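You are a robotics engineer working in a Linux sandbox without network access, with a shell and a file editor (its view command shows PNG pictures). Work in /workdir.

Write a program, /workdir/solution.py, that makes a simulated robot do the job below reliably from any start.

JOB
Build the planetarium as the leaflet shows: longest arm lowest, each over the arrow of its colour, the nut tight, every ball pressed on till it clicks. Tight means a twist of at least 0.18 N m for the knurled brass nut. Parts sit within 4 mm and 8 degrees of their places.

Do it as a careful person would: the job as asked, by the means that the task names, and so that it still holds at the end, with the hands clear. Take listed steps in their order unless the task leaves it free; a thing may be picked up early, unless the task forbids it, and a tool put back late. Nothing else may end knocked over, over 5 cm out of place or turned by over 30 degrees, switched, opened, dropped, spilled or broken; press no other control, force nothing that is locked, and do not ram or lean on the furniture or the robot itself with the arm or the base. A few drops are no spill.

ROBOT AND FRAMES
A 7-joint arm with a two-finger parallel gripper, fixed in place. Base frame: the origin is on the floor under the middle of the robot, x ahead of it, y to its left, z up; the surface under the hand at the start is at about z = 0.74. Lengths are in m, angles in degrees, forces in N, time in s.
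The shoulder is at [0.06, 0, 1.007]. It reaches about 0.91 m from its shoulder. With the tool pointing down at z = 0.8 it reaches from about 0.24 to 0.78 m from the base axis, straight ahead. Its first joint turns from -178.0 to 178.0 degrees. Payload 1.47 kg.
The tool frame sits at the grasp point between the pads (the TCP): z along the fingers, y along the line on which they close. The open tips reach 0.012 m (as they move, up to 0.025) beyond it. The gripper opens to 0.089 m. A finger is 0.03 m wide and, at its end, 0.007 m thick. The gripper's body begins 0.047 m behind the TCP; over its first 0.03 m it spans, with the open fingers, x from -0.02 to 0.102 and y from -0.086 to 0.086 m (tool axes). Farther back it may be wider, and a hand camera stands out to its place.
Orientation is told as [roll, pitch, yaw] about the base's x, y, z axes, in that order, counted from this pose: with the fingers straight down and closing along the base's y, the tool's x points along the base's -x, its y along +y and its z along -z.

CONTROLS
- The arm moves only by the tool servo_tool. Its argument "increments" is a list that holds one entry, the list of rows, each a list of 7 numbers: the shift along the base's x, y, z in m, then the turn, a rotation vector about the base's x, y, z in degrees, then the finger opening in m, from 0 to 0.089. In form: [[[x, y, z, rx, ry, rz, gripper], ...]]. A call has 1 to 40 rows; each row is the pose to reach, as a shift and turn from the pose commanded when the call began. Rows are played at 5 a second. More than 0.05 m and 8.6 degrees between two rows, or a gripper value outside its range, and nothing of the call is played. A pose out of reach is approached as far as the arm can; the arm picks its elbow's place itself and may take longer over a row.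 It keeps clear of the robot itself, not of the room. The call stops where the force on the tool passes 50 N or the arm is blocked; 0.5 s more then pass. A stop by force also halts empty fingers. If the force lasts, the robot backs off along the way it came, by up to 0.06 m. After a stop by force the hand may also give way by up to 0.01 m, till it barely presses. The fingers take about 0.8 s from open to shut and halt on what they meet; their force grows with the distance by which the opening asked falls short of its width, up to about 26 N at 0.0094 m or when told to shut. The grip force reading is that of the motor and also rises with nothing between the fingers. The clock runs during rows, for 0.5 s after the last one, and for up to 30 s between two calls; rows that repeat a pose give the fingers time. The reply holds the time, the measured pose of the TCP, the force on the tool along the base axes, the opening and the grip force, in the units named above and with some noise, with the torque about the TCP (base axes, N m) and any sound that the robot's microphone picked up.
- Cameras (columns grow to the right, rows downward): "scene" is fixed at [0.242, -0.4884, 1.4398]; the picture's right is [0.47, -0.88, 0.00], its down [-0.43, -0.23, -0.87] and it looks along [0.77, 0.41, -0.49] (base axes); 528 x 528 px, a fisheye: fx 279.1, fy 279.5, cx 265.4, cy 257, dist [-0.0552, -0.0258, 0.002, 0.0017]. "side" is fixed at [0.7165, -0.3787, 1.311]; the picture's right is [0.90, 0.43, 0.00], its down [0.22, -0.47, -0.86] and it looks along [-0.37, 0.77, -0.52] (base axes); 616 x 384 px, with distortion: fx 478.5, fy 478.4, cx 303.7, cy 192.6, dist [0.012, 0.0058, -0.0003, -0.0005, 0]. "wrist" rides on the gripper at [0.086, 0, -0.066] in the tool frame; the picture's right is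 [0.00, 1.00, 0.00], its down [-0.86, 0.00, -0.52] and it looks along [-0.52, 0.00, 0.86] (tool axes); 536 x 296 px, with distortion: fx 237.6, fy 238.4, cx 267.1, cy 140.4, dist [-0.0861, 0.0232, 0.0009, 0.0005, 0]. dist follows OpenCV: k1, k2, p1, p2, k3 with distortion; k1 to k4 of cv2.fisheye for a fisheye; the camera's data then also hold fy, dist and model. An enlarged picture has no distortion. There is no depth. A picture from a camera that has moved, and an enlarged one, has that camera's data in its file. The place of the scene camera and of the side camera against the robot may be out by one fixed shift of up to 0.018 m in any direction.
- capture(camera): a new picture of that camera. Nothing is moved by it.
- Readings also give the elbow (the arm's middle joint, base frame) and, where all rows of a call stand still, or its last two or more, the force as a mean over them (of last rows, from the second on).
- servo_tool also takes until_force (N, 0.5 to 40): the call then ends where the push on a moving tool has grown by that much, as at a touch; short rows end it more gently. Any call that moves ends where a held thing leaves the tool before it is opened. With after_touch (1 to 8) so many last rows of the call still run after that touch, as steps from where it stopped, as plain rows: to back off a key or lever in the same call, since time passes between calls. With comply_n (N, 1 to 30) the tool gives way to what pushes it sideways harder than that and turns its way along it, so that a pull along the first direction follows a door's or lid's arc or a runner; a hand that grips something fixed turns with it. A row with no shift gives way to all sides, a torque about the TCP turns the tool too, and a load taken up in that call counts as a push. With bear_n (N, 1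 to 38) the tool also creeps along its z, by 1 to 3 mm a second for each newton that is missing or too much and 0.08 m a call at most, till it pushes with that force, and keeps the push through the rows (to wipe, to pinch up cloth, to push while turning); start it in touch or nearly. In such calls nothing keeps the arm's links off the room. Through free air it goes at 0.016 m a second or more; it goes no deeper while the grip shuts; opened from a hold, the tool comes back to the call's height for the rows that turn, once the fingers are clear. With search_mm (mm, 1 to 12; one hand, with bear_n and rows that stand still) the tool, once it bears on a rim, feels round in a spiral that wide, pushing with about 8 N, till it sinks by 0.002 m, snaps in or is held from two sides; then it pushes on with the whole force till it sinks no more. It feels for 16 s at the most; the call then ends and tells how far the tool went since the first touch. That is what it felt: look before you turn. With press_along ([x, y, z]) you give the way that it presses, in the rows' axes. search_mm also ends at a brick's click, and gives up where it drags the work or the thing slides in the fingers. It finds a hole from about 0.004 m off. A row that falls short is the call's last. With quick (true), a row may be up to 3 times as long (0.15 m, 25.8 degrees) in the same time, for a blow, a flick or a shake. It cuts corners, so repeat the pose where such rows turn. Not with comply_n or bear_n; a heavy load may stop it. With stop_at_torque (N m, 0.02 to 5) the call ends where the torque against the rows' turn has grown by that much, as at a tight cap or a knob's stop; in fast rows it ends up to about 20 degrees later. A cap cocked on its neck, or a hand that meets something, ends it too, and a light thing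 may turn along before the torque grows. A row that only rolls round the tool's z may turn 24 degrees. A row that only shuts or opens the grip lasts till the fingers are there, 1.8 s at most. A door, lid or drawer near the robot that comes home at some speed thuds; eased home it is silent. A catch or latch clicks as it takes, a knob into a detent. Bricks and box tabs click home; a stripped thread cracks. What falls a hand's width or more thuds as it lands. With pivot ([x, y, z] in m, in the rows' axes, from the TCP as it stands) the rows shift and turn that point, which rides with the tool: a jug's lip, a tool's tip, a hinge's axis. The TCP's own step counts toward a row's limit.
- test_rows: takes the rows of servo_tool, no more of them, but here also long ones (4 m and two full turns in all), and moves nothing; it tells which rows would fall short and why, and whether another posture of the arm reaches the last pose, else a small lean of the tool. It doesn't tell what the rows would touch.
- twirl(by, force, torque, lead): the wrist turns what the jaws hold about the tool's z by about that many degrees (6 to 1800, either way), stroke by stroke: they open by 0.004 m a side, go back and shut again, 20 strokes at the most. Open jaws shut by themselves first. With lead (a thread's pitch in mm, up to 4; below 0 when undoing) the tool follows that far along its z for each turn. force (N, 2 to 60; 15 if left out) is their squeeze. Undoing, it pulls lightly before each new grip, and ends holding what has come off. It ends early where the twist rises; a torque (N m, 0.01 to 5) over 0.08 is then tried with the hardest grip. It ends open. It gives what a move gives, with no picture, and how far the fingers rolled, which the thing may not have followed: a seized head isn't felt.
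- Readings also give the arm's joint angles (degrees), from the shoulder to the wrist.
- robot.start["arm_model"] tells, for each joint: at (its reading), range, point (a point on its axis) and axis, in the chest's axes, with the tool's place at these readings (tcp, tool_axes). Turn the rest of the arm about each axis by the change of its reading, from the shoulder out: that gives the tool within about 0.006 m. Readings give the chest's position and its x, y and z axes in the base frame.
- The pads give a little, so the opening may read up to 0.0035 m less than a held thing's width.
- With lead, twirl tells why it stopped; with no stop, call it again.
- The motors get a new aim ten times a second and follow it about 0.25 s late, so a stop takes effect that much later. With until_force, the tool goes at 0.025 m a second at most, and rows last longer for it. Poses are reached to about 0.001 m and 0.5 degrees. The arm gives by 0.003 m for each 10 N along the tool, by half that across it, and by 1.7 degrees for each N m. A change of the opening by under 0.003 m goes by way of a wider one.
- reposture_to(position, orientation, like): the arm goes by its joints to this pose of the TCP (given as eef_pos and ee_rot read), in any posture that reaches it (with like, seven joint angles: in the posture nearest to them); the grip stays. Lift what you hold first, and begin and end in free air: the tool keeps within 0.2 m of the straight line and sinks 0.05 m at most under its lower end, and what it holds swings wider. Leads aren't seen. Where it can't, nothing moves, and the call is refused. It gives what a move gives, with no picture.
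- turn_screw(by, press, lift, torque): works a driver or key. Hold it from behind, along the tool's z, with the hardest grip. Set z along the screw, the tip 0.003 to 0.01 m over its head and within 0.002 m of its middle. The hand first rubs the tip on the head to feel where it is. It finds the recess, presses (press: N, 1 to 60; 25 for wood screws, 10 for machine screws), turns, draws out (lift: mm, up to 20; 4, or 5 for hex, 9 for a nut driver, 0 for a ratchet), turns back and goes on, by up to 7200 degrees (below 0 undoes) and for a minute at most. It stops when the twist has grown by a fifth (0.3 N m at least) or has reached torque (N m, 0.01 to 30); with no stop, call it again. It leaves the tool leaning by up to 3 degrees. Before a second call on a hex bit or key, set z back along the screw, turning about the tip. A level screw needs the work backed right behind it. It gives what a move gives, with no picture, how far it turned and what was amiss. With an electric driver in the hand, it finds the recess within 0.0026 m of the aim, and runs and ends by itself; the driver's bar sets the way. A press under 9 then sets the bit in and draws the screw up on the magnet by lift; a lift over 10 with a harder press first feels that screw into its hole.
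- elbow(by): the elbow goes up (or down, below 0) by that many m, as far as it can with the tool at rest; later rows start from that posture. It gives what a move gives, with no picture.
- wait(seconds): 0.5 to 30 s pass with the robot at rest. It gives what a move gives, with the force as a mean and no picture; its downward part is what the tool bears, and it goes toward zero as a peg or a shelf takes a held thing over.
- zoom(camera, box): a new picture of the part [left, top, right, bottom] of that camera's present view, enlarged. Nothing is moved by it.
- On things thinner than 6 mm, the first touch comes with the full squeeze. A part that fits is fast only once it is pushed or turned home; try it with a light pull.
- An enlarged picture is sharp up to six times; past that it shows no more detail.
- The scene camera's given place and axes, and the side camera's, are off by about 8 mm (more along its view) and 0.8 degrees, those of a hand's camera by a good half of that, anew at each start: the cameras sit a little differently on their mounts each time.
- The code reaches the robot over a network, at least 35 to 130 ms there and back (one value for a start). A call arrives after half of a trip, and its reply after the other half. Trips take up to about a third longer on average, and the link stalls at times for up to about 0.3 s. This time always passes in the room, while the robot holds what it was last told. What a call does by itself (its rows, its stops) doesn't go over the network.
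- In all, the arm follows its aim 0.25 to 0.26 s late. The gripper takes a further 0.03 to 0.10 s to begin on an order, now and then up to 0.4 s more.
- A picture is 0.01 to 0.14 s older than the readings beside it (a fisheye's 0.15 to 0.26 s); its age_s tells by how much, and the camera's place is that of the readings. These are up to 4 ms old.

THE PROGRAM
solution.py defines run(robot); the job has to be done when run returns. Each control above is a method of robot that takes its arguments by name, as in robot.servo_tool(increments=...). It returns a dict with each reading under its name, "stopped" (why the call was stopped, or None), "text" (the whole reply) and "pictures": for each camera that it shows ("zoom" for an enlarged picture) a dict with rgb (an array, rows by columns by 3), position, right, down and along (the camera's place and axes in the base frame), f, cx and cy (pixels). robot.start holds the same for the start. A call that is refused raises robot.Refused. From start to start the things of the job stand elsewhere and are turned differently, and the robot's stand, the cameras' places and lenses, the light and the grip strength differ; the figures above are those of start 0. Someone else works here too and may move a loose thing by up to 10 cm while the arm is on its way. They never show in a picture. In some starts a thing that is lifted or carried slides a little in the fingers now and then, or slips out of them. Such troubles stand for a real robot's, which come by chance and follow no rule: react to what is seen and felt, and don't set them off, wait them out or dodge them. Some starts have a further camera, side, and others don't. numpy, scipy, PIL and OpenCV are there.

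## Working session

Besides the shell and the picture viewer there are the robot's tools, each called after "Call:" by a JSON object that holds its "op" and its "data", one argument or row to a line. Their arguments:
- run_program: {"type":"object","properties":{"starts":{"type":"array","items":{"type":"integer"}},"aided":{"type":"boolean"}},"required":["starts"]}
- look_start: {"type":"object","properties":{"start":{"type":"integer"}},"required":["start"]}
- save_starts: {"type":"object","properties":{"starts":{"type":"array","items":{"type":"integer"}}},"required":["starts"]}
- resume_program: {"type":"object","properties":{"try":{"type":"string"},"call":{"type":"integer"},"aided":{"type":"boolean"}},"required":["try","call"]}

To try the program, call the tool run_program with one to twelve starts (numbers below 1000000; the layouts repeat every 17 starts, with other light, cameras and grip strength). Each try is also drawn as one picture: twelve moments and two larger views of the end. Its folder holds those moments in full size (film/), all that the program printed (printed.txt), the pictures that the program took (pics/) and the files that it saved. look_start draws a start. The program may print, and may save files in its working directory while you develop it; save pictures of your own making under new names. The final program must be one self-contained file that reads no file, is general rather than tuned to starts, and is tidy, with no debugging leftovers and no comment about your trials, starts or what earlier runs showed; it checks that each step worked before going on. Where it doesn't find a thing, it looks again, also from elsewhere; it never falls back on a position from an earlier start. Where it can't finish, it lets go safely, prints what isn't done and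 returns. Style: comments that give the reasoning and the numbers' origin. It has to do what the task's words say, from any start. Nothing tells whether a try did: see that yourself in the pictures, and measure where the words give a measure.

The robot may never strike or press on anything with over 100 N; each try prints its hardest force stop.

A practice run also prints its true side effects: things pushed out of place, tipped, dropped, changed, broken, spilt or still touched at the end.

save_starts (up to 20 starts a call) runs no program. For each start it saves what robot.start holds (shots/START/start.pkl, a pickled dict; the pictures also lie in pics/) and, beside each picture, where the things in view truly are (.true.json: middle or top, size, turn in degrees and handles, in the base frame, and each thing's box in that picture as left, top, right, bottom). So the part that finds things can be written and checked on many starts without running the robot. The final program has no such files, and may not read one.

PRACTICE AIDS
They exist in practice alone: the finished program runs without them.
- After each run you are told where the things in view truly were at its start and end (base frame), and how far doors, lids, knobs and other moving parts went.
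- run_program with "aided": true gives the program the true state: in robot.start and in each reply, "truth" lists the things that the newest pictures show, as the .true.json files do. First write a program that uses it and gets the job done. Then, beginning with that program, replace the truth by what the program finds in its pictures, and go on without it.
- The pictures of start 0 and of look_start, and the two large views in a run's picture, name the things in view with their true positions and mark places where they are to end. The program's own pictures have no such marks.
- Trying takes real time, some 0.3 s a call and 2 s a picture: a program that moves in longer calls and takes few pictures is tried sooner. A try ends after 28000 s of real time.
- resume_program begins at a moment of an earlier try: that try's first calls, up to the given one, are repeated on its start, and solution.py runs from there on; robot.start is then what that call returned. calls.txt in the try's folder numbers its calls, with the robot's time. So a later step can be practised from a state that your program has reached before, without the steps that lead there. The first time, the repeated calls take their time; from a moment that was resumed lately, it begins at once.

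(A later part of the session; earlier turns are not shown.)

```bash
cd /workdir; cat src/60_grasp.py; cat src/15_parts.py
```

```text
# ------------------------------------------------------------------ choosing a grip

class Grasp:
    """A tool pose that takes a part where it is so wide, and what speaks against it.
    The fingers come down on it from rise mm higher, and go up as far with it."""

    def __init__(self, cost, tool, width):
        self.cost, self.tool, self.width = cost, tool, width
        self.opening, self.rise = OPEN, 42


def approach(tool, rise, back):
    """Poses on the way out from a tool pose: straight up, then back along the fingers."""
    path = [shifted(tool, h * Z) for h in np.linspace(0, rise, int(rise / 14) + 2)]
    return path + [shifted(path[-1], -d * tool[:3, 2]) for d in (back / 2, back) if back]


class Planner(Lookout):
    """Chooses grips and the poses in which parts are brought to their places."""

    def seat(self, part):
        """The part's pose in the finished model; for a round part, any turn about z will do."""
        if isinstance(part, Arm):
            return self.chart.pose @ pose(rot(part.arrow * Z), (COLLAR + HUB * part.level) * Z)
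        if isinstance(part, Nut):
            return self.chart.pose @ pose(place=(COLLAR + HUB * len(ARMS)) * Z)
        if isinstance(part, Ring):
            return pose(place=self.seat(self.balls["yellow"])[:3, 3] - 1.7 * Z)
        carrier = self.carrier(part)
        T = carrier.pose if carrier.seated else self.seat(carrier)
        return pose(place=apply(T, carrier.pins[part.colour]) + part.depth * Z)

    def rise(self, part):
        """How far over its seat a part is clear of what it goes on."""
        if isinstance(part, Arm):
            return POST_TOP - COLLAR - HUB * part.level
        return 20 if isinstance(part, Ring) else 8.5 if isinstance(part, Nut) else 6

    def pinch(self, cost, point, R, width, deep, asides, floor, graze):
        """Grips with the tool's axes R that have the point on the pads: deep mm from their
        tips, or less (down to 2) where the tips would come within graze of the ground
        or the floor given, and so many mm aside from their middle line. The best come first."""
        reach = finger_reach(width)
        tips = np.array([(x, side * (width / 2 + y), 0) for x in np.linspace(-16, 16, 5)
                         for y in (0, 5, 10, 14) for side in (-1, 1)])
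        points = point + (tips + [[(-aside, 0, deep)] for aside in asides]) @ R.T
        lacks = np.maximum(0, (np.maximum(self.room.ground(points), floor) + graze - points[..., 2]).max(1)) / -R[2, 2]
        found = [Grasp(cost + abs(aside) / 15 + 3 * lack / deep, pose(R, point - R @ (aside, 0, reach - deep + lack)), width)
                 for aside, lack in zip(asides, lacks) if deep - lack >= 2]
        return sorted(found, key=lambda grasp: grasp.cost)

    def clear_of(self, arm, tool, opening):
        """Whether the open hand keeps off an arm's own riser and beam."""
        rest = [name for name in self.room.things if name != arm.name]
        return self.room.clearance(tool, opening, rest, tips=12)[0] > 0.8

    def grasps(self, part):
        """The ways to take a part as it lies: each of its holds, with either finger
        on either side and the hand leaning one way or the other."""
        found, ball, tipped = [], isinstance(part, Ball), tilt_of(part.pose) > 20
        overturned = tipped and isinstance(part, Arm)
        for cost, point, closing, width, deep in part.holds():
            closing = part.pose[:3, :3] @ closing
            if abs(closing[2]) > 0.5:
                continue
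            # On the riser of an upright arm, the tips stay over the beam.
            floor = part.pose[2, 3] + 7.5 if width == RISER and not overturned else 0
            for y in (closing, -closing):
                z = unit(y[2] * y - Z)
                for lean in either_way(10, 20, 30, 40, 48) if ball else either_way(15, 33, 40, 48):
                    R = np.column_stack([np.cross(y, z), y, z]) @ rot(lean * Y)
                    asides = either_way(5, 10, 12.5) if tipped else either_way(5, 10) if lean else (0,)
                    options = self.pinch(cost + abs(lean) / 60 + 3 * abs(y[2]), apply(part.pose, point), R, width, deep,
                                         asides, floor, part.graze)
                    found += islice((grasp for grasp in options if not overturned or self.clear_of(part, grasp.tool, width + 8)), 1 + ball)
        return found

    def rate(self, tools, width, rise, back, skip, margin=1.5):
        """For tool poses at which the fingers close or open: a cost (infinite where it can't be
        done with that margin, there or on the approach) and the opening to use."""
        room, chain = self.room, self.hand.chain
        paths = [approach(tool, rise, back) for tool in tools]
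        joints, ok = chain.solve([path[0] for path in paths])
        over, ok_over = chain.solve([shifted(path[-1], 15 * Z) for path in paths], joints)
        ok &= ok_over
        costs, openings = np.full(len(tools), np.inf), np.zeros(len(tools))
        strain = np.maximum(chain.strain(joints), chain.strain(over))
        for i in np.nonzero(ok)[0]:
            path = paths[i]
            shut = room.clearance(path, width, skip, tips=12, horizon=12).min()
            if shut < margin or room.arm_clearance(joints[i])[0] < 10:
                continue
            for spare in (7, 4):
                wide = min(width + 2 * spare, OPEN)
                least = min(shut, room.clearance(path, wide, skip, tips=12, horizon=12).min())
                cost = strain[i] + (12 - least) ** 2 / 25 + (7 - spare) / 6
                if least >= margin and cost < costs[i]:
                    costs[i], openings[i] = cost, wide
                if least >= 12:
                    break
        return costs, openings

    def placings(self, part, grip, width):
        """(cost, seat, opening) of the best way to bring a part held like this to its seat."""
        seat = self.seat(part)
        seats = [seat] if isinstance(part, Arm) else [seat @ pose(rot(spin * Z)) for spin in range(0, 360, 15)]
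        tools = [T @ inverse(grip) for T in seats]
        lean = np.degrees(np.arcsin(np.clip(tools[0][2, 0], -1, 1)))
        # The nut is turned about the tool's axis, so it has to sit on that axis.
        off_axis = isinstance(part, Nut) and (tools[0][2, 2] > -0.997 or abs(grip[0, 3]) > 2)
        out_of_sight = not -25 < grip[0, 3] < 60 or abs(grip[1, 3]) > 20
        # A plan keeps something in hand, since the grip will come out a little different.
        held = part.grip is not None
        if off_axis or out_of_sight or tools[0][2, 2] > -0.6 + 0.06 * held or abs(tools[0][2, 1]) > 0.3 + 0.06 * held:
            return np.inf, seat, OPEN
        costs, openings = self.rate(tools, width, self.rise(part) + 4, 24, [part.name], 0.3 if held else 2.5)
        if isinstance(part, Ball):
            # The camera sees the stub under a ball only if the hand leans to its side.
            costs += max(0, lean + 20) / 8 + max(0, -30 - lean) / 15
            hovering = [approach(tool, self.rise(part) + 4, 24)[-1] for tool in tools]
            costs += 4 * self.hidden(hovering, [apply(T, grip[:3, 3]) for T in hovering], part.radius + 6, [part.name])
            costs += 3 * self.hidden(hovering, [seat[:3, 3] - part.depth * Z] * len(tools), 8, [part.name, self.carrier(part).name])
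        else:
            # A flat part's place in the hand is best seen from above, and an arm
            # held by its beam pivots if the hub catches on the post.
            costs += max(0, -lean) / 6 + 7 * (width < 20) + 7 * (width == RISER)
        best = costs.argmin()
        return costs[best], seats[best], openings[best]

    def picks(self, part):
        """The grips for which the hand has room where the part lies, the best first."""
        options = self.grasps(part)
        for width in {grasp.width for grasp in options}:
            group = [grasp for grasp in options if grasp.width == width]
            costs, openings = self.rate([grasp.tool for grasp in group], width, 6, 0, [part.name])
            for grasp, cost, opening in zip(group, costs, openings):
                grasp.cost, grasp.opening = grasp.cost + cost, opening
        options = [grasp for grasp in options if np.isfinite(grasp.cost) and (
            not isinstance(part, Arm) or self.clear_of(part, grasp.tool, grasp.opening))]
        for grasp in options:
            load = moved(inverse(grasp.tool) @ part.pose, part.beads)
            rooms = self.room.clearance([shifted(grasp.tool, up * Z) for up in (6, 18, 30, 42, 65, 90)],
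                                        grasp.opening, [part.name], load, 12, 12)
            least = rooms[1:].min()
            grasp.rise = 42 if least > min(rooms[0], 3) else 6
            grasp.cost += (12 - max(least, 0)) ** 2 / 40
        return sorted(options, key=lambda grasp: grasp.cost)

    def passable(self, part, grasp):
        """Whether the open hand has a way to the grip, and a way from it with the part."""
        room, T, hover = self.room, part.pose, shifted(grasp.tool, grasp.rise * Z)
        if not self.hand.chain.solve(hover)[1][0] or room.way_out(hover, grasp.opening, None) is None:
            return False
        part.pose = None
        way = room.way_out(hover, grasp.width, moved(inverse(grasp.tool) @ T, part.beads))
        part.pose = T
        return way is not None

    def plan(self, part, picks):
        """The cheapest grip that serves both to take the part and to seat it, and its cost."""
        best, known, blocked = (np.inf, None), {}, 0
        for grasp in picks:
            if grasp.cost >= best[0] or blocked > 8:
                break
            grip = inverse(grasp.tool) @ part.pose
            # Grips that differ only by a turn about a round part's axis are seated alike.
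            key = id(grasp) if isinstance(part, Arm) else (*np.round(grip[:3, 2] * 12), round(grip[0, 3] / 4))
            if key not in known:
                known[key] = self.placings(part, grip, grasp.width)[0]
            if grasp.cost + known[key] < best[0]:
                if self.passable(part, grasp):
                    best = grasp.cost + known[key], grasp
                else:
                    blocked += 1
        return best

    def fenced_in(self, part):
        """Whether the parts that are fitted before it will leave the hand little room to take it."""
        earlier = {other: other.pose for other in self.parts[:self.parts.index(part)]}
        for other in earlier:
            other.pose = self.seat(other)
        model = np.vstack([other.spheres() for other in earlier])
        nearest = norm(part.spheres()[:, None, :2] - model[:, :2]).min()
        fenced = nearest < 110 and not any(grasp.cost < 4 and grasp.rise > 6 for grasp in self.picks(part))
        log("fenced", part.name, nearest, fenced)
        for other, T in earlier.items():
            other.pose = T
        return fenced

    def any_grip(self, part, picks):
        """The best grip for moving the part; if it is not upright, one in which a lean rights it most."""
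        up = part.pose[:3, 2]
        picks = sorted(picks, key=lambda g: g.cost + angle_between(g.tool[:3, 2], -up) / 5 + 8 * abs(g.tool[:3, 1] @ up))
        return next((grasp for grasp in picks[:25] if self.passable(part, grasp)), None)

    def rests(self, part, width, spot):
        """(cost, pose) for ways to let go of the held part at a spot, the best upright.
        One that can't be righted in this grip is brought nearer to it."""
        found = []
        upright = np.degrees(np.arctan2(part.grip[0, 2], -part.grip[2, 2]))
        for lean in [upright] if abs(upright) < 35 else [*range(-50, 51, 10)] + [upright] * int(abs(upright) < 52):
            R = pointing_down(0, lean) @ part.grip[:3, :3]
            if tilt_of(R) < 9:
                R = swing(R[:, 2], Z) @ R
            # It falls the rest of the way if the fingertips are lower than it is.
            tips = corners(-16, 16, -width / 2 - 7, width / 2 + 7, 0, finger_reach(width))
            height = max(part.height(R), -(apply(inverse(part.grip), tips) @ R[2]).min())
            fall = (height - part.height(R)) / 4
            # A ball that is neither upright nor on its side would topple when let go.
            if isinstance(part, Ball) and tilt_of(R) > 1:
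                fall = height - part.radius
            found += [(tilt_of(R) / part.slant + fall, pose(rot(yaw * Z) @ R, spot + height * Z)) for yaw in range(0, 360, 30)]
        least = min(cost for cost, _ in found)
        return [(cost - least, T) for cost, T in found]

    def parking(self, part, width):
        """The pose at which to set the held part down for a better grip, and the opening there."""
        room = self.room
        spheres = np.vstack([room.spheres()] + [moved(self.seat(arm), arm.beads) for arm in self.arms.values()])
        free = np.array([(norm(spheres[:, :2] - spot[:2]) - spheres[:, 3]).min() for spot in self.spots])
        out = norm((self.spots - self.hand.chain.shoulder)[:, :2])
        costs = (np.abs(out - 500) / 100) ** 2 + np.maximum(0, 110 - free) / 25 + norm(self.spots - self.hand.pose[:3, 3]) / 250
        best, weighed = (np.inf, None, None), 0
        while costs.min() < best[0] - 3 and weighed < 10:
            spot, spot_cost = self.spots[costs.argmin()], costs.min()
            costs[norm(self.spots - spot) < 40] = np.inf
            rests = [(cost, T) for cost, T in self.rests(part, width, spot) if self.level(moved(T, part.beads), spot)]
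            if not rests:
                continue
            weighed += best[1] is not None
            tools = [T @ inverse(part.grip) for _, T in rests]
            rated, openings = self.rate(tools, width, 27, 0, [])
            rated += np.where(room.clearance(tools, width, horizon=1) < -1, np.inf, [cost for cost, _ in rests])
            for i in np.argsort(rated)[:2]:
                if spot_cost + rated[i] < best[0] - 3:
                    part.pose = rests[i][1]
                    # How an arm or a nut that is let go aslant will lie can't be foreseen.
                    steady = isinstance(part, Ball) or tilt_of(part.pose) < 1
                    total = spot_cost + rated[i] + (min(self.plan(part, self.picks(part))[0], 12) if steady else 0)
                    part.pose, weighed = None, weighed + 1
                    log("parking", spot, spot_cost, rated[i], total, tilt_of(rests[i][1]))
                    if total < best[0]:
                        best = total, rests[i][1], openings[i]
        return best[1:]

    def level(self, spheres, spot):
        """Whether spheres lie over free table or tray of the spot's height."""
        middle = spheres[:, :2].mean(0)
        reach = norm(spheres[:, :2] - middle).max() + 50
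        others, spots = (near[norm(near[:, :2] - middle) < reach] for near in (self.room.spheres(), self.spots))
        return ((self.room.ground(spheres[:, :3] + circle(10, n=4)[:, None]) == spot[2]).all()
                and norm(spheres[:, None, :2] - spots[:, :2]).min(1).max() < 35
                and (norm(spheres[:, None, :3] - others[:, :3]) - others[:, 3] - spheres[:, 3:] > 12).all())

# ------------------------------------------------------------------ the kit
# Sizes were measured in enlarged pictures. A part has solids (convex point sets, whose
# outlines show in a picture), marks (polygons on its faces) and beads (for clearance).

ARMS = ("blue", "teal", "yellow", "orange", "red", "green", "white", "brown")   # longest first
ARROWS = ("green", "blue", "orange", "white", "teal", "red", "brown", "yellow")  # anticlockwise
RADIUS = {"sun": 24, "red": 9, "green": 11, "white": 10.5, "brown": 8, "moon": 6.5,     # in the leaflet's order
          "blue": 12.5, "teal": 13, "yellow": 16, "orange": 19}
CHART, COLLAR, POST_TOP = 18, 34, 138.5     # heights over the table
HUB = 12                                    # height of an arm's hub, and of the nut's rim
RISER = 7                                   # thickness of the rod that carries a pin
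TRAY_FLOOR, TRAY_RIM = 6, 8.5

# A hue is the red and the blue share of a colour, in per cent; shadows hardly change it.
# These were measured with the white balance that gives the arrows the hues listed here.
ARROW_HUE = {"green": (28.1, 23), "blue": (24.2, 47.9), "orange": (55.1, 13.6), "white": (38.6, 26.9),
             "teal": (21.9, 35.3), "red": (60.9, 16.9), "brown": (48.6, 19.3), "yellow": (48.9, 12.6)}
ARM_HUE = {"blue": (25, 47), "teal": (24.5, 35), "yellow": (49, 12.7), "orange": (54, 15),
           "red": (65, 14), "green": (26, 22.4), "white": (38.3, 27.3), "brown": (50, 17.5)}
# The balls are patterned, so each has a range of hues.
BALL_HUE = {"sun": ((56, 10), (61, 5)), "orange": ((45, 21), (57.5, 11)), "yellow": ((50.3, 12), (52, 10)),
            "teal": ((25.5, 34), (20, 37)), "blue": ((26.5, 43), (24.4, 46.5)), "green": ((23, 36), (27, 21)),
            "white": ((39.3, 26.5), (41, 24.5)), "red": ((61, 16.5), (67.5, 12.2)),
            "brown": ((48.8, 19.2), (52, 16)), "moon": ((37.8, 28.7), (36.5, 30.2))}
WOOD, SLATE, PAPER = (43.8, 22.5), (36.9, 31.1), (38.2, 27.8)


class Part:
    """top is the radius and height of the circle by which a part is known from above."""
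    pose = None         # on the table or on the model
    grip = None         # in the tool frame, while it is held
    seated = False
    oriented = False    # whether it has been seen which way a ball's stub points
    tumbled = False     # whether it may have fallen or been knocked, and so lie in any attitude
    ups = (Z,)          # roughly which of its directions may point up when it lies on level ground
    graze = 1.2         # how far the fingertips keep off the ground when they take it
    slant = 5           # so many degrees of tilt at setting down weigh as one unit of a plan's cost
    length, hole = 0, 0             # of an arm's beam; the radius of the opening through it
    merit, leads = 1., ()           # how surely it was seen, and where else it may be
    ruled_out = np.empty((0, 4))    # spheres in which a close look did not find it
    shapes, marks = (), ()
    placed = None, None             # the last pose for which the beads were placed, and the result
    roughness = 0.7     # how far its edges may lie off those of the model, in a good fit

    def solids(self, eye):
        return self.shapes

    def cover(self, eye):
        """What of it hides other things."""
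        return self.solids(eye)

    def spheres(self):
        if self.placed[0] is not self.pose:
            self.placed = self.pose, moved(self.pose, self.beads)
        return self.placed[1]

    def height(self, turn):
        """Of its origin, when it touches level ground in that attitude."""
        return -(np.vstack(self.shapes) @ turn[2]).min()

    def skin(self):
        """Points spread evenly and in no order over its surface, and the normals there."""
        hulls, random = [ConvexHull(solid) for solid in self.shapes], np.random.default_rng(0)
        faces = np.vstack([hull.points[hull.simplices] for hull in hulls])
        areas = norm(np.cross(faces[:, 1] - faces[:, 0], faces[:, 2] - faces[:, 0]))
        chosen = random.choice(len(faces), 500, p=areas / areas.sum())
        points = (random.dirichlet((1, 1, 1), 500)[..., None] * faces[chosen]).sum(1)
        normals = np.vstack([hull.equations[:, :3] for hull in hulls])[chosen]
        outer = np.all([((points + normals / 2) @ hull.equations[:, :3].T + hull.equations[:, 3]).max(1) > 0 for hull in hulls], 0)
        outer &= norm(points[:, :2]) >= self.hole
        return points[outer], normals[outer]

    def attitudes(self):
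        """The turns in which it rests: near each of the ups, the one with its middle lowest."""
        body = np.vstack(self.shapes) - self.beads[:, :3].mean(0)
        cones = [directions(1.5, up, 27) for up in self.ups[1:]]
        return [np.eye(3)] + [swing(cone[(body @ cone.T).min(0).argmax()], Z) for cone in cones]

    def holds(self):
        """Where it can be pinched: cost, point, closing direction, width, and how far past the point the tips go."""
        radius, height = self.top
        return [(6 * abs(way @ self.pose[2, :3]), 0.6 * height * Z, way, 2 * radius, 6) for way in self.diameters()]

    def diameters(self):
        """Directions across a round part's axis, in its own frame, starting from the level one."""
        up = self.pose[2, :3]
        turns = range(0, 180, 15) if norm(up[:2]) < 0.17 else (0, 8, -8, 20, -20)
        return [rot(turn * Z) @ unit(np.cross(Z, up) + 1e-6 * X) for turn in turns]


class Chart(Part):
    """The base: origin on the table under the post, x towards the green arrow."""
    name = "star chart"
    arrow = np.array([[56.96, -14.27, CHART], [83.26, 0, CHART], [56.96, 14.27, CHART]])
    beads = with_radius(np.vstack([circle(r, 4, n=r // 2) for r in (22, 37, 52, 67, 80)]), 12)

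    def __init__(self):
        self.marks = [self.arrow @ rot(45 * k * Z).T for k in range(8)]

    def cover(self, eye):
        return self.marks


class Post(Part):
    name = "post"
    shapes = (cylinder(22, CHART, 26), cylinder(14, CHART, COLLAR),
              corners(-5, 5, -5, 5, COLLAR, 126.4), cylinder(4, 126, POST_TOP))
    beads = np.vstack([beads((0, 0, COLLAR), (0, 0, 123), 7, 4), beads((0, 0, 128), (0, 0, POST_TOP - 3), 4),
                       with_radius(circle(13, 24, n=10), 10)])

    def __init__(self, chart):
        self.chart = chart

    @property
    def pose(self):
        return self.chart.pose


class Arm(Part):
    """Origin in the middle of the hub's underside, x along the beam."""
    ups, hole = (Z, Y, -Y, -Z), 6.5

    def __init__(self, colour):
        self.name, self.colour, self.level = colour + " arm", colour, ARMS.index(colour)
        self.length, self.hue, self.top = 146 - 15 * self.level, ARM_HUE[colour], (14, HUB)
        self.arrow = 45 * ARROWS.index(colour)
        # The risers bring all planets' pins to one height. A pin is given by its foot.
        self.pins = {colour: np.array([self.length, 0, 100. - HUB * self.level])}
        # The beam comes in pieces, so that one which passes behind the camera can be left out.
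        self.shapes = [cylinder(14, 0, HUB)]
        self.shapes += [corners(x, min(x + 62, self.length + 5), -5, 5, 1, 7) for x in range(10, self.length, 55)]
        self.beads = [with_radius(circle(8, 6, n=10), 6.5)]
        self.beads += [beads((14, y, 4), (self.length + 3, y, 4), 3.5, 5) for y in (-2, 2)]
        if colour == "green":
            self.pins["moon"] = np.array([self.length, 29, 44.])
            self.shapes.append(corners(self.length - 5, self.length + 5, 0, 34, 1, 7))
            self.beads.append(beads((self.length, 0, 4), (self.length, 30, 4), 5.3, 4))
        for x, y, z in self.pins.values():
            self.shapes += [cylinder(RISER / 2, 7, z, x, y),
                            np.vstack([cylinder(1.75, z, z + 4.8, x, y), circle(0.8, z + 6, x, y)])]
            self.beads.append(beads((x, y, 7), (x, y, z + 3), 3.8))
        self.beads = np.vstack(self.beads)
        # The square hole is cut so that the arm points along its arrow.
        self.marks = [circle(5.2 * 2 ** 0.5, HUB, n=4) @ rot((45 - self.arrow) * Z).T]

    def holds(self):
        """The hub is best: it gives the deepest hold, and a push from the post goes straight through it.
        The others are for an arm that lies far out, among other things or overturned."""
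        length = self.length
        holds = [(abs(turn) / 60, 8 * Z, heading(90 + turn), 28, 6.8) for turn in (0, 20, -20, 40, -40)]
        holds += [(1, (r, 0, 6), Y, 10, 5) for r in (47, 31, 70, 96, 125) if r < length - 4]
        holds += [(2, (x, y, min(z - 1, 24)), heading(turn), RISER, 6) for x, y, z in self.pins.values()
                  for turn in range(0, 180, 30)]
        if tilt_of(self.pose) < 30:
            return holds
        holds += [(1, (0, 0, 6), Z, HUB, 10)] + [(1, (r, 0, 4), Z, 6, 8) for r in (47, 70, 96) if r < length - 20]
        holds += [(1, (length, 24, 4), X, 10, 6)] * ("moon" in self.pins)
        level = self.diameters()[0]
        level = level * np.sign(level[0]) if abs(level[0]) > 0.9 else X
        holds += [(1.5, (x, y, min(z - 1, 24)), level, RISER, 6) for x, y, z in self.pins.values()]
        holds += [(0, (length + 5, 0, 4) - (length + 19) / 2 * level, level, length + 19, 8)] * (length < 60)      # end to end
        # Only if the fingers close along the beam can a lean of the hand roll it upright.
        return [(cost + 8 * abs(way[1]), point, way, *rest) for cost, point, way, *rest in holds]


class Nut(Part):
    """Origin in the middle of its underside."""
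    name, hue, top, roughness = "nut", ((51.3, 12), (55, 7.6)), (15, HUB), 1.6     # it is fluted
    pins, ups = {"sun": np.array([0, 0, 19.5])}, (Z, X, X - Z)
    shapes = (cylinder(14.7, 0, HUB), cylinder(6, HUB, 19.5), cylinder(1.75, 19.5, 24.5))
    beads = np.vstack([with_radius(circle(8.5, 6, n=10), 7), with_radius((0, 0, 18), 7)])


class Ring(Part):
    """Origin in the middle of its underside."""
    name, hue, top, hole = "ring", (43, 22.5), (28, 4), 16.5
    shapes = (cylinder(28, 0, 4),)
    marks = (circle(16.5, 4),)
    beads = with_radius(circle(24, 2, n=30), 4.5)
    graze = 0           # lying flat, it leaves the pads little to hold


class Ball(Part):
    """Origin at the centre; the stub with the hole points along -z, once that has been seen."""
    slant = 12

    def __init__(self, colour):
        self.colour, self.radius, self.hue = colour, RADIUS[colour], BALL_HUE[colour]
        self.top = (self.radius, 0)
        self.name = colour if colour in ("sun", "moon") else colour + " planet"
        self.depth = np.sqrt(self.radius ** 2 - 25) + 4     # from the centre to the stub's end
        self.shapes = [cylinder(5, -self.depth, 4 - self.depth)]
        self.beads = np.array([[0, 0, 0, self.radius], [0, 0, 4 - self.depth, 5]])
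        # Circles round the stub's axis: radius, how far out, and whether their face looks out or back.
        self.rims = [(5, self.depth, 1), (2.2, self.depth, 1)]
        self.girth = self.radius, 0                         # the widest place, and how far below the centre
        if colour == "yellow":                              # has a flange for the ring
            self.rims += [(18.5, 4.3, 1), (18.5, 2, -1)]
            self.girth = 18.5, 3.1
            self.shapes.append(cylinder(18.5, -4.3, -2))
            self.top = (17.5, 0)
            self.beads = np.vstack([self.beads, with_radius(circle(15.5, -3.1, n=16), 3)])

    def solids(self, eye):
        share = (self.radius / norm(eye)) ** 2
        limb = circle(self.radius * np.sqrt(1 - share), n=72) @ swing(Z, eye).T + share * eye
        return [limb] + self.shapes if self.oriented else [limb]

    def skin(self):
        normals = np.random.default_rng(0).permutation(directions(14))
        return self.radius * normals, normals

    def height(self, turn):
        return max(self.radius, super().height(turn))

    def holds(self):
        """Best is to close across the stub's axis, so that leaning the hand can right the ball.
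        The other holds serve only to bring it out of a tight spot."""
        radius, below = self.girth
        up = self.pose[2, :3]
        ways = [heading(yaw) for yaw in range(0, 180, 15)] if norm(up[:2]) < 0.17 else [
            rot(turn * up) @ unit(np.cross(Z, up)) for turn in (0, 8, -8, 20, -20, 35, -35, 50, -50)]
        return [(6 * abs(way[2]), -below * Z, way, 2 * radius, min(0.5 * self.radius + 3, 10)) for way in ways
                if abs(way[2]) < 0.7]


class Tray(Part):
    """A shallow tray; origin on the table under its middle, x along its longer side."""

    def __init__(self, name, width, pegs):
        self.name, self.half = name, np.array([145, width / 2])
        x, y = self.half
        self.marks = [np.array([[-x, -y, 8], [x, -y, 8], [x, y, 8], [-x, y, 8]])]
        self.beads = np.reshape([[(x, y, 8, 6.5), (x, y, 17, 2.5)] for x, y in pegs], (-1, 4))


class Leaflet(Part):
    """Origin in the middle of its lower edge; it leans back along y."""
    name = "leaflet"
    slope = np.array([0, np.cos(np.radians(62)), np.sin(np.radians(62))])
    marks = (np.array([-205 * X, 205 * X, 205 * X + 300 * slope, -205 * X + 300 * slope]),)
    beads = with_radius(np.arange(-210, 211, 15)[:, None] * X + 12 * np.cross(slope, X), 15)
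    beads = (beads + np.outer(np.arange(10, 311, 15), [*slope, 0])[:, None]).reshape(-1, 4)

    def cover(self, eye):
        """In tiles, since a solid hides all that is farther than its nearest corner."""
        tile = np.array([0 * X, 62 * X, 62 * X + 50 * self.slope, 50 * self.slope])
        return [tile + x * X + up * self.slope for x in range(-217, 217, 62) for up in range(0, 300, 50)]


class Heap(Part):
    """Something of unknown shape, to be kept clear of."""
    pose = np.eye(4)

    def __init__(self, merit):
        self.merit = merit
        self.clear()

    def clear(self):
        self.beads = np.empty((0, 4))

    def enter(self, spheres):
        self.beads = np.vstack([self.beads, spheres])

    def spheres(self):
        return self.beads
```

```bash
cd /workdir; cat src/45_map.py src/30_room.py; cat dev/harness.py; cat dev/hv.py; cat dev/t2.py dev/t_s.py
```

```text
# ------------------------------------------------------------------ maps of the table

def tone(rgb, balance=1.):
    """Hue and, as a third value, brightness on a scale where like steps are alike in weight."""
    rgb = np.asarray(rgb, np.float32) * np.float32(balance) + 4
    total = rgb.sum(-1)
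    return np.stack([100 * rgb[..., 0] / total, 100 * rgb[..., 2] / total, 8 * np.log(total)], -1)


def shares(hue):
    return np.array([hue[0], 100 - hue[0] - hue[1], hue[1]])


def likeness(tones, hue, spread=1.):
    """0 to 1 for how well tones match a hue or a range of hues. Sheen pales a colour,
    so more is allowed that way."""
    ends = np.float32(hue).reshape(-1, 2)
    span, away = ends[-1] - ends[0], ends.mean(0) - np.float32(PAPER) + 1e-3
    off, along = tones[..., :2] - ends[0], unit(away)
    if span.any():
        off -= np.clip(off @ span / (span @ span), 0, 1)[..., None] * span
    paler = off @ along / float(1.7 + 0.17 * norm(away))
    aside = off @ (along[::-1] * np.float32((1, -1))) / float(1.5 + 0.05 * norm(away))
    return np.exp(-(paler ** 2 + aside ** 2) / (2 * spread ** 2))


def distinct(a, b):
    """0 to 1 for how clearly two tones differ."""
    square = ((a - b) ** 2).sum(-1)
    return square / (square + 9)


def grid(radius, scale):
    span = np.arange(-int(radius / scale), int(radius / scale) + 1) * scale
    return np.stack(np.meshgrid(span, span), -1).astype(np.float32)


def slid(image, step):
    """The image that holds, at each pixel, the value found one step (columns, rows) away."""
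    return cv2.warpAffine(image, np.column_stack([np.eye(2), step]), image.shape[1::-1],
                          flags=cv2.INTER_LINEAR | cv2.WARP_INVERSE_MAP)


def peaks(score, spacing, count):
    """(column, row) of the highest local maxima."""
    rows, columns = np.nonzero((score > 0) & (score >= cv2.dilate(score, np.ones((spacing, spacing), np.uint8))))
    best = np.argsort(-score[rows, columns])[:count]
    return np.column_stack([columns[best], rows[best]])


class Map:
    """Views merged into one picture from above, true to scale at the height where
    hubs and small balls lie."""

    def __init__(self, views, height, low, high, hiding=(), scale=1.5):
        self.views, self.contrasts = views, None
        self.corner, self.scale, self.height = np.array(low[:2], float), scale, height
        shape = tuple(int(n) for n in (np.subtract(high, low)[1::-1] / scale))
        total, weights = np.zeros(shape + (3,), np.float32), np.zeros(shape, np.float32)
        for view in views:
            # Each view counts most in its middle, and not at all where the table is hidden.
            clear = np.pad(view.depths(hiding) > 1e3, 1).astype(np.uint8)
            weight = (cv2.distanceTransform(clear, cv2.DIST_L2, 3)[1:-1, 1:-1] / 100) ** 3
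            shrink = scale * view.f / (view.eye[2, 3] - height)
            rgb = cv2.GaussianBlur(view.rgb, (0, 0), shrink / 2.5) if shrink > 1.5 else view.rgb
            weight = view.plan(weight, self.corner, shape, scale, height)
            total += weight[..., None] * view.plan(rgb, self.corner, shape, scale, height)
            weights += weight
        self.known = weights > 1e-4
        total /= np.maximum(weights, 1e-4)[..., None]
        self.tones = tone(cv2.GaussianBlur(total, (0, 0), 0.7), views[0].source.balance)
        # The wood's hue shifts with its sheen, so it is taken from the map itself.
        self.wood = np.median(np.vstack([self.tones[(likeness(self.tones, WOOD, 1.5) > 0.3) & self.known, :2], WOOD]), 0)

    def pixels(self, points):
        return (np.asarray(points)[..., :2] - self.corner) / self.scale

    def places(self, pixels, z=0.):
        xy = self.corner + self.scale * np.asarray(pixels, float)
        return np.concatenate([xy, np.full(xy.shape[:-1] + (1,), z)], -1)

    def witnesses(self, place):
        """The views that show a place on the map, the most squarely first."""
        point = np.array([*place[:2], self.height])
        margin = {view: np.minimum(view.pixels(point), (view.width, view.height) - view.pixels(point)).min()
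                  for view in self.views}
        return sorted((view for view in self.views if margin[view] > 12), key=margin.get, reverse=True)

    def patches(self, mask, closing, opening, least):
        """Outlines of the large regions of a mask, in mm; closing and opening in mm, least in mm^2."""
        mask = (mask & self.known).astype(np.uint8)
        for how, size in ((cv2.MORPH_OPEN, 4), (cv2.MORPH_CLOSE, closing), (cv2.MORPH_OPEN, opening)):
            mask = cv2.morphologyEx(mask, how, (norm(grid(size / 2, self.scale)) <= size / 2).astype(np.uint8))
        outlines = [self.places(c[:, 0])[:, :2].astype(np.float32)
                    for c in cv2.findContours(mask, cv2.RETR_EXTERNAL, cv2.CHAIN_APPROX_SIMPLE)[0]]
        return sorted((c for c in outlines if cv2.contourArea(c) > least), key=cv2.contourArea, reverse=True)

    def rectangle(self, inside, outside, half, open_side=False):
        """The pose of the rectangle that best has the one mask in it and the other round it
        (but for its +y side, if that is open), and the mean agreement, up to 1."""
        coarse = 6.
        inside, outside = (cv2.resize((mask & self.known).astype(np.float32), None, None, self.scale / coarse,
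                                      self.scale / coarse, cv2.INTER_AREA) for mask in (inside, outside))
        offsets = grid(norm(half) + 30, coarse)
        best = (0, None)
        for yaw in range(0, 360 if open_side else 180, 3):
            local = offsets @ rot(yaw * Z)[:2, :2].astype(np.float32)
            depth = (half - np.abs(local)).min(-1)
            within = ((depth > 0) & (depth < 50)).astype(np.float32)
            band = ((depth <= 0) & (depth > -20) & ~(open_side & (local[..., 1] > half[1]))).astype(np.float32)
            score = (cv2.filter2D(inside - outside / 2, -1, within / within.sum(), borderType=cv2.BORDER_CONSTANT)
                     + cv2.filter2D(outside - inside / 2, -1, band / band.sum(), borderType=cv2.BORDER_CONSTANT)) / 2
            _, value, _, spot = cv2.minMaxLoc(score)
            if value > best[0]:
                best = value, pose(rot(yaw * Z), self.places((np.add(spot, 0.5) * coarse / self.scale) - 0.5))
        return best[::-1]

    def region(self, polygon):
        mask = np.zeros(self.known.shape, np.uint8)
        return cv2.fillPoly(mask, [self.pixels(polygon).round().astype(np.int32)], 1) > 0

    def edges(self):
        """For six directions, how clearly the tone changes over 4 mm that way."""
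        if self.contrasts is None:
            steps = 2.2 / self.scale * heading(np.arange(0, 180, 30))[:, :2]
            self.contrasts = [distinct(slid(self.tones, step), slid(self.tones, -step)) for step in steps]
        return self.contrasts

    def footprint(self, spheres, margin):
        mask = np.zeros(self.known.shape, np.uint8)
        for (column, row), radius in zip(self.pixels(spheres).round().astype(int), spheres[:, 3]):
            cv2.circle(mask, (int(column), int(row)), int((radius + margin) / self.scale), 1, -1)
        return mask > 0

    def discs(self, part, ground, allowed, count):
        """The likeliest places of a round thing of the part's hue and size, with their scores.
        ground masks what such a thing may stand on, allowed where its middle may be."""
        radius = part.top[0]
        if isinstance(part, Ball):      # seen aslant and from nearer, a ball covers more of the map
            radius *= 1.03 + radius / 400
        hole = part.hole + 1 if part.hole else 0
        distance = norm(grid(radius, self.scale))
        kernel = ((distance >= hole) & (distance <= 0.85 * radius)).astype(np.float32)
        match = cv2.filter2D(likeness(self.tones, part.hue, 1.1), -1, kernel / kernel.sum())
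        steps = (radius / self.scale * heading(np.arange(0, 360, 30))[:, :2]).round()
        rim = sum(slid(self.edges()[k % 6], step) for k, step in enumerate(steps)) / 12
        score = rim * np.sqrt(np.maximum(match, 0)) * allowed
        found = []
        for column, row in peaks(score, int(radius / self.scale) | 1, 6 * count):
            place = self.places((column, row))
            inner = sample(self.tones, self.pixels(place + circle((hole + 1.4 * radius) / 2.2, n=16)))
            round_about = self.pixels(place + circle(radius + 6, n=16))
            stands_out = distinct(inner[:, None], sample(self.tones, round_about)).mean()
            standing = sample(ground.astype(np.float32), round_about).mean()
            found.append((score[row, column] * match[row, column] ** 0.5 * stands_out * min(1, 0.1 + 1.4 * standing), place))
        found.sort(key=lambda entry: -entry[0])
        return [entry for entry in found[:count] if entry[0] > max(0.04, 0.3 * found[0][0])]

    def beam(self, arm, hub):
        """The direction in which a beam of the arm's hue and length leaves a hub, and how clear it is."""
        yaws = np.arange(0, 360, 1.5)
        middle = hub + np.arange(18, arm.length, 3.)[:, None, None] * heading(yaws)
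        on, left, right = (sample(self.tones, self.pixels(middle + d * heading(yaws + 90))) for d in (0, 9, -9))
        score = (likeness(on, arm.hue, 1.6) ** 0.5 * np.minimum(distinct(on, left), distinct(on, right))).mean(0)
        score = ndimage.gaussian_filter1d(score, 1, mode="wrap")
        return yaws[score.argmax()], score.max()

# ------------------------------------------------------------------ clearance and paths

class Room:
    """What is known to stand on the table, as spheres, and how far the hand keeps from it."""

    def __init__(self, hand, chart):
        self.hand, self.chart = hand, chart
        self.table = 740.       # as stated; measured once the star chart is found
        self.fog = 150.         # until the table is mapped, anything might stand this high
        self.trays = []
        self.things = {}        # name: anything with a spheres() method
        self.load = None        # spheres of the held part, in the tool frame
        foot = hand.chain.shoulder * (1, 1, 0)
        self.column = beads(foot + 700 * Z, foot + 1020 * Z, 75, 40)

    def spheres(self, skip=()):
        return np.vstack([self.column] + [t.spheres() for name, t in self.things.items()
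                                          if name not in skip and t.pose is not None])

    def ground(self, points):
        """The height of the table, tray or chart under each point."""
        points = np.asarray(points, float)
        height = np.full(points.shape[:-1], self.table)
        for tray in self.trays:
            inward = (tray.half - np.abs(apply(inverse(tray.pose), points)[..., :2])).min(-1)
            height = height + np.where(inward > 7, TRAY_FLOOR, TRAY_RIM) * (inward > -1.5)
        if self.chart.pose is not None:
            height = height + CHART * (norm(points[..., :2] - self.chart.pose[:2, 3]) < 91)
        return height

    def clearance(self, poses, gap, skip=(), load=None, tips=0., horizon=30.):
        """For each tool pose, the least distance of hand and load to anything (up to
        horizon). The fingertips may come nearer to the floor by tips."""
        poses = np.asarray(poses).reshape(-1, 4, 4)
        boxes = hand_boxes(gap)
        middle, half = (boxes[:, ::2] + boxes[:, 1::2]) / 2, (boxes[:, 1::2] - boxes[:, ::2]) / 2
        points = (middle[:, None] + half[:, None] * corners(-1, 1, -1, 1, -1, 1)).reshape(-1, 3) @ poses[:, :3, :3].transpose(0, 2, 1)
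        points += poses[:, None, :3, 3]
        height = points[..., 2] - self.ground(points) - self.fog
        height[:, :16] += tips
        least = np.minimum(height.min(1), horizon)
        spheres = self.spheres(skip)
        for i, T in enumerate(poses):
            local = (spheres[:, :3] - T[:3, 3]) @ T[:3, :3]
            near = (np.abs(local - (23, 0, -132)) - spheres[:, 3:] < np.add((81, 87, 158), horizon)).all(1)
            if near.any():
                beyond = np.abs(local[near, None] - middle) - half
                distance = norm(np.maximum(beyond, 0)) + np.minimum(beyond.max(-1), 0)
                least[i] = min(least[i], (distance.min(1) - spheres[near, 3]).min())
            if load is not None:
                low, high = load[:, :3].min(0), load[:, :3].max(0)
                reach = spheres[:, 3:] + load[:, 3].max() + horizon
                near = ((local > low - reach) & (local < high + reach)).all(1)
                if near.any():
                    distance = norm(local[near, None] - load[:, :3]) - load[:, 3] - spheres[near, 3:]
                    least[i] = min(least[i], distance.min())
                world = apply(T, load[:, :3])
                least[i] = min(least[i], (world[:, 2] - load[:, 3] - self.ground(world) - self.fog).min())
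        return least

    def arm_clearance(self, joints):
        """The same for the forearm and wrist links, which are about 100 mm thick."""
        points = self.hand.chain.forward(np.atleast_2d(joints))[1]
        share = np.linspace(0.3, 1, 5)[:, None]
        links = points[:, 3, None] * (1 - share) + points[:, 5, None] * share
        spheres = self.spheres()[len(self.column):]
        spheres = spheres[spheres[:, 2] + spheres[:, 3] > self.table + 60]
        least = links[..., 2].min(1) - self.table
        if len(spheres):
            least = np.minimum(least, (norm(links[:, :, None] - spheres[:, :3]) - spheres[:, 3]).min((1, 2)))
        return least - 70

    def raised(self, T, joints, height):
        """Reachable poses over a pose, with their postures. Where the reach demands it,
        they are drawn in or point more outward."""
        if T[2, 3] >= height - 5:
            return [(T, joints)]
        inward = unit((self.hand.chain.shoulder - T[:3, 3]) * (1, 1, 0))
        tries = [pose(rot(lean * np.cross(Z, inward)) @ T[:3, :3], T[:3, 3] + (height - T[2, 3]) * Z + d * inward) for d, lean in (
            (0, 0), (15, 0), (0, 8), (30, 0), (0, 16), (50, 0), (25, 16), (75, 0), (110, 0), (-30, 0), (-60, 0))]
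        return [(A, q) for A, q, ok in zip(tries, *self.hand.chain.solve(tries, joints)) if ok][:3]

    def passes(self, legs, gap, load, ends):
        """Whether straight legs keep 20 mm from everything. Less will do straight over an end
        that is itself closer; ends are given as (pose, clearance)."""
        for A, B in legs:
            path = np.array(straight(A, B))
            need = np.full(len(path), 20.)
            for end, room in ends:
                way = path[:, :3, 3] - end[:3, 3]
                need = np.minimum(need, min(room, 6) - 2 + 0.02 * norm(way) + 0.3 * norm(way[:, :2]))
            if (self.clearance(path, gap, load=load, horizon=20) < need).any():
                return False
        return True

    def way_out(self, T, gap, load):
        """The corners of a way from a pose to one with open air over it: a short rise and
        a level move, if it is under a beam of the model. None if there is no such way."""
        room = self.clearance(T, gap, load=load)[0]
        if self.passes([(T, shifted(T, 220 * Z))], gap, load, [(T, room)]):
            return []
        for far in (20, 45, 75, 110, 160):
            found = []
            for up in (0, 10, 25):
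                A = shifted(T, up * Z)
                for B in (shifted(A, far * heading(yaw)) for yaw in range(0, 360, 24)):
                    if self.clearance(straight(B, shifted(B, 220 * Z))[::2], gap, load=load, horizon=8).min() > min(room + up, 7):
                        rooms = self.clearance(straight(T, A) + straight(A, B, 5), gap, load=load, horizon=15)
                        if rooms.min() > min(room - 0.5, 3):
                            found.append((rooms.mean(), A, B))
            for _, A, B in sorted(found, key=lambda entry: -entry[0])[:4]:
                if (self.hand.chain.solve([B, shifted(B, 40 * Z)])[1].all()
                        and self.passes([(B, shifted(B, 220 * Z))], gap, load, [(B, self.clearance(B, gap, load=load)[0])])):
                    return [A, B]
        return None

    def route(self, goal, joints, gap, by_joints):
        """The lowest clear way to the goal, as the pose to rise to, the pose to sink from and
        the posture there. A crossing by the joints is less exact than rows and keeps 35 mm."""
        hand, load = self.hand, self.load
        ends = [(T, self.clearance(T, g, load=load)[0]) for T, g in ((hand.aim, hand.gap), (goal, gap))]
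        tops = []
        # The fingers take their new opening while the hand is up.
        for (T, _), q, g in zip(ends, (hand.joints, joints), (hand.gap, gap)):
            heights = [T[2, 3]] + [h for h in self.table + np.arange(80, 401, 40) if h > T[2, 3] + 15]
            clear = [(top for top in self.raised(T, q, height) if self.passes([(T, top[0])], g, load, ends)) for height in heights]
            tops.append([top for choices in clear for top in islice(choices, 1)])
        for (A, qa), (B, qb) in sorted(product(*tops), key=lambda pair: pair[0][0][2, 3] + pair[1][0][2, 3]):
            if by_joints:
                crossing = hand.chain.forward(np.linspace(qa, qb, int(np.abs(qb - qa).max() / 2.5) + 2))[0]
                clear = all(self.clearance(some, hand.gap, load=load, horizon=40).min() >= 35
                            for some in (crossing[[0, -1]], crossing[::5], crossing))
            else:
                clear = self.passes([(A, B)], max(gap, hand.gap), load, ends)
            if clear:
                return A, B, qb
        return None

    def travel(self, goal, opening=None, rest=2):
        """Bring the hand to a pose, with that opening if it is empty.
        False if there is no way or the move was stopped."""
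        hand = self.hand
        opening = opening if self.load is None else None
        out, into = self.way_out(hand.aim, hand.gap, self.load), self.way_out(goal, opening or hand.gap, self.load)
        if into is None:
            log("no way into", goal[:3, 3])
            return False
        if out or into:
            log("  ways", [T[:3, 3] - hand.aim[:3, 3] for T in out or []], [T[:3, 3] - goal[:3, 3] for T in into])
        stops = into[::-1] + [goal]
        return (all(hand.line(T, 10, until_force=8) for T in out or []) and self.cross(stops[0], opening, rest)
                and all(hand.line(T, 10, rest=rest, until_force=8) for T in stops[1:]))

    def cross(self, goal, opening, rest):
        hand = self.hand
        joints, ok = hand.chain.solve(goal)
        near, near_ok = hand.chain.solve(goal, hand.joints)
        if near_ok[0] and (not ok[0] or hand.chain.strain(near)[0] < hand.chain.strain(joints)[0] + 0.7):
            joints, ok = near, near_ok
        if not ok[0]:
            log("no IK for", goal[:3, 3])
            return False
        # In straight moves the elbow drifts and the wrist can't unwind, so long ones go by the joints.
        swivel = np.abs(joints[0] - hand.joints)
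        far = swivel[[0, 2, 4]].max() > 35 or swivel[6] > 130 or apart(hand.aim, goal)[0] > 300
        step = 45 if self.load is None else 36
        for by_joints in (far, not far):
            way = self.route(goal, joints[0], opening or hand.gap, by_joints)
            if way is None:
                continue
            A, B, posture = way
            up, down = paced(hand.aim, A, step), paced(B, goal, step) or [goal]
            # The arm rounds off corners, so it pauses before it sinks among things.
            # A first row that only works the fingers lasts till they are there.
            pause = [B] * int(B[2, 3] > goal[2, 3] + 5 or opening not in (None, hand.opening))
            if by_joints:
                if up and not hand.play(up, rest=0):
                    return False
                if hand.reposture(B, posture):
                    return hand.play(pause + down, opening, rest)
                if hand.stopped:
                    return False
                # The robot won't swing a load past things that are near, but rows can take the same way.
                arc = list(hand.chain.forward(np.linspace(hand.joints, posture, 600))[0])
                rows = thinned([hand.aim] + arc + [B], step - 8)
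                log("  own swing", len(rows), self.clearance(rows, hand.gap, load=self.load).min())
                if not self.fog and self.clearance(rows, hand.gap, load=self.load).min() > 25 and hand.reaches(rows + down):
                    return hand.play(rows, rest=1) and hand.play(pause + down, opening, rest)
            elif hand.reaches(up + paced(A, B, step) + down):
                over = paced(A, B, step) + pause
                if opening not in (None, hand.opening):
                    return (not up or hand.play(up, rest=0)) and hand.play([A] + over + down, opening, rest)
                return hand.play(up + up[-1:] + over + down, opening, rest)
        log("no way to", goal[:3, 3])
        return False


def straight(A, B, step=12):
    distance, angle = apart(A, B)
    shares = np.linspace(0, 1, int(max(distance / step, angle / 3)) + 2)
    if angle < 1e-6:
        return [shifted(A, share * (B - A)[:3, 3]) for share in shares]
    return [between(A, B, share) for share in shares]


def thinned(poses, step):
    """Rows along a finely sampled path."""
    rows = poses[:1]
    for T in poses[1:-1]:
        distance, angle = apart(rows[-1], T)
        if distance > step or angle > 6:
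            rows.append(T)
    return rows[1:] + poses[-1:]


def paced(A, B, step):
    """Rows from one pose to another, within the robot's limits per row and eased at both ends."""
    distance, angle = apart(A, B)
    if distance < 0.01 and angle < 0.01:
        return []
    n = int(np.ceil(max(distance / step, angle / 8) + 1))
    speed = np.minimum(1, np.minimum(np.arange(n) + 1, n - np.arange(n)) / 2)
    return [between(A, B, share) for share in np.cumsum(speed) / speed.sum()]


# ====================== dev harness (never in the final build)
import pickle as _pk, time as _time, os as _os, traceback as _tb, sys as _sys, io as _io
np.set_printoptions(precision=2, suppress=True, linewidth=200)
_DEV = dict(n=0, out=None, clock=0, t0=_time.time())
def log(*a):
    f = _DEV['out'] or _sys.stdout
    print('[%d %.0fs]' % (_DEV['n'], _DEV['clock']), *[round(float(x), 2) if isinstance(x, (float, np.floating)) else x for x in a], file=f, flush=True)
class _P(_pk.Pickler):
    def persistent_id(self, o):
        if isinstance(o, _Proxy): return ('robot',)
        if isinstance(o, type) and globals().get(o.__name__) is o and o.__module__ == _P.__module__: return ('cls', o.__name__)
    def reducer_override(self, o):
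        if isinstance(o, Part) or (type(o).__module__ == _P.__module__ and not isinstance(o, type) and not callable(o)):
            return (_mk_new(), (type(o),), o.__dict__)
        return NotImplemented
def _mk_new():
    import copyreg
    return copyreg._reconstructor if False else object.__new__
def load_state(path, robot=None):
    class U(_pk.Unpickler):
        def persistent_load(self, p): return robot if p[0] == 'robot' else globals()[p[1]]
    job = U(open(path, 'rb')).load()
    if not hasattr(job, 'bumps'):
        job.cloths, job.bumps = Heap(1), Heap(0)
        for k in [k for k in job.room.things if k.startswith('cloth ')]: job.cloths.enter(job.room.things.pop(k).beads)
        job.room.things.update(cloths=job.cloths, bumps=job.bumps)
    job.room.chart = job.chart; job.chart.placed = None, None
    for b in getattr(job, 'parts', []):
        if isinstance(b, (Ball, Arm)): b.__dict__.update(type(b)(b.colour).__dict__); b.placed = None, None
    return job
class Cloth(Part): pass
def checkpoint(job, name):
    if _DEV.get('replay'): return
    with open('state_%04d_%s.pkl' % (_DEV['n'], name.replace(' ', '_')), 'wb') as f: _P(f).dump(job)
def keep(job, views):
    if _DEV.get('replay'): return
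    job.views = views; checkpoint(job, 'views'); del job.views
class _Proxy:
    def __init__(s, robot):
        s._r = robot; s.start = robot.start; s.Refused = robot.Refused; s._f = open('log.pkl', 'wb'); s._w('start', {}, robot.start)
    def _w(s, name, k, d):
        if isinstance(d, dict) and 'pictures' in d:
            d = dict(d, pictures={c: dict(p, rgb=cv2.imencode('.png', p['rgb'], [cv2.IMWRITE_PNG_COMPRESSION, 1])[1]) for c, p in d['pictures'].items()})
        _pk.dump((_DEV['n'], name, k, d), s._f); s._f.flush()
    def __getattr__(s, name):
        if name.startswith('_'): raise AttributeError(name)
        def call(**k):
            try: d = getattr(s._r, name)(**k)
            except s.Refused as e:
                log('REFUSED', name, e); s._w(name, k, str(e)); raise
            _DEV['n'] += 1; _DEV['clock'] = d.get('clock', _DEV['clock']); s._w(name, k, d)
            if 'eef_pos' in d:
                extra = [l for l in d['text'].split('\n') if l.split(':')[0] not in ('clock','eef_pos','ee_rot','force','mean force','ft_torque','finger_gap','grip_force','joint angles','elbow','chest position','chest axes',"joints allow a turn about the tool's z of")]
                if extra: log('  <%s>' % name, ' '.join(extra)[:330])
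            return d
        return call
def read_log(path):
    f = open(path, 'rb')
    while True:
        try: n, name, k, d = _pk.load(f)
        except EOFError: return
        if isinstance(d, dict):
            for p in d.get('pictures', {}).values(): p['rgb'] = cv2.imdecode(p['rgb'], 1)
        yield n, name, k, d
class Replay(_Proxy):
    class Refused(Exception): pass
    class End(BaseException): pass
    def __init__(s, folder, after=0):
        s._it = read_log(folder + '/log.pkl'); n, _, _, s.start = next(s._it); _DEV['replay'] = True
        while n < after: n = next(s._it)[0]
        _DEV['n'] = n; s._peek = None
    def __getattr__(s, name):
        if name.startswith('_'): raise AttributeError(name)
        def call(**k):
            while True:
                item = s._peek or next(s._it, None); s._peek = None
                if item is None: raise s.End()
                n, nm, _, d = item
                if nm == name: break
                if name == 'test_rows': s._peek = item; return dict(text='', stopped=None)
                if name != 'zoom' and nm == 'zoom': log('replay: no', name, 'here'); s._peek = item; return s._last
                log('replay: skipping', nm, 'for', name)
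                if isinstance(d, dict) and 'eef_pos' in d: s._last = d
            _DEV['n'] = n
            if isinstance(d, str): raise s.Refused(d)
            if 'eef_pos' in d: s._last = d; _DEV['clock'] = d['clock']
            return d
        return call
_plain_run = run
def run(robot):
    _DEV['out'] = open('out.txt', 'w')
    if RESUME: _DEV['n'] = int(_os.path.basename(RESUME).split('_')[1])
    p = _Proxy(robot)
    try:
        if RESUME: resume(load_state(RESUME, p))
        else: _plain_run(p)
    except Exception:
        log(_tb.format_exc()); print(_tb.format_exc()[-700:])
    log('end; real', _time.time() - _DEV['t0'])
from sol import *
import sol,glob,pickle,os,sys
def state(run,n):
    f=[f for f in sorted(glob.glob(f'/workdir/runs/{run}/state*')) if int(f.split('state_')[1][:4])<=n]
    return load_state(f[-1])
def views_of(run,ns,job):
    f=open(f'/workdir/runs/{run}/log.pkl','rb'); out={}; gap=89
    while True:
        try: n,name,k,d=pickle.load(f)
        except EOFError: break
        if isinstance(d,dict) and 'finger_gap' in d: gap=1000*d['finger_gap']
        if n in ns and name=='zoom':
            p=d['pictures']['zoom']; p['rgb']=cv2.imdecode(p['rgb'],1); out[n]=View(job.camera,p); out[n].gap=gap
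        if n>max(ns): break
    return [out[n] for n in ns if n in out]
from hv import *
import sys
run=sys.argv[1]
j=load_state(glob.glob(f'/workdir/runs/{run}/state_*views.pkl')[0])
p=j.merge(j.views); t=p.tones
s=np.exp(t[...,2]/8); rgb=np.stack([t[...,0],100-t[...,0]-t[...,1],t[...,1]],-1)/100*s[...,None]-4
im=np.ascontiguousarray((rgb.clip(0,255)*p.known[...,None]).astype(np.uint8)[...,::-1])
for b in j.parts:
    if b.pose is not None:
        u=p.pixels(b.pose[:3,3]).astype(int); cv2.putText(im,'%s %.2f'%(b.name[:8],b.merit),(int(u[0])+10,int(u[1])-10),0,.4,(255,255,255),1); cv2.circle(im,(int(u[0]),int(u[1])),2,(0,0,0),-1)
cv2.imwrite('/workdir/v/a.png',im); print(im.shape,j.camera.balance)
# survey regression: compare with the places at which the parts were really gripped
from maps import *
import sol,re,sys,os
for s in map(int,sys.argv[1:]):
    L=[]; sol.log=lambda *a:L.append(a)
    sc=mapped(s); out=open(os.path.dirname(sorted(glob.glob(f'/workdir/runs/*_start{s}/state*views*'))[-1])+'/out.txt').read()
    bad=[]
    for p in sc.parts:
        m=re.search(r'found %s \[(.*?)\] \S+ (\S+)'%p.name,out); old=None if not m else (np.array(m.group(1).split(),float),float(m.group(2)))
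        if p.pose is None: bad.append(p.name+' MISSING')
        elif old is None or norm(old[0]-p.pose[:3,3])>6: bad.append('%s moved %.2f (was %s)'%(p.name,p.merit,old and old[1]))
        elif p.merit<.5: bad.append('%s %.2f (%.2f)'%(p.name,p.merit,old[1]))
    print(s,[round(a[1],2) for a in L if isinstance(a[0],str) and a[0] in('peg tray','plain tray','leaflet')],'mean merit %.2f'%np.mean([p.merit for p in sc.parts if p.pose is not None]),len(sc.spots),len(sc.cloths.beads),bad,flush=True)
```

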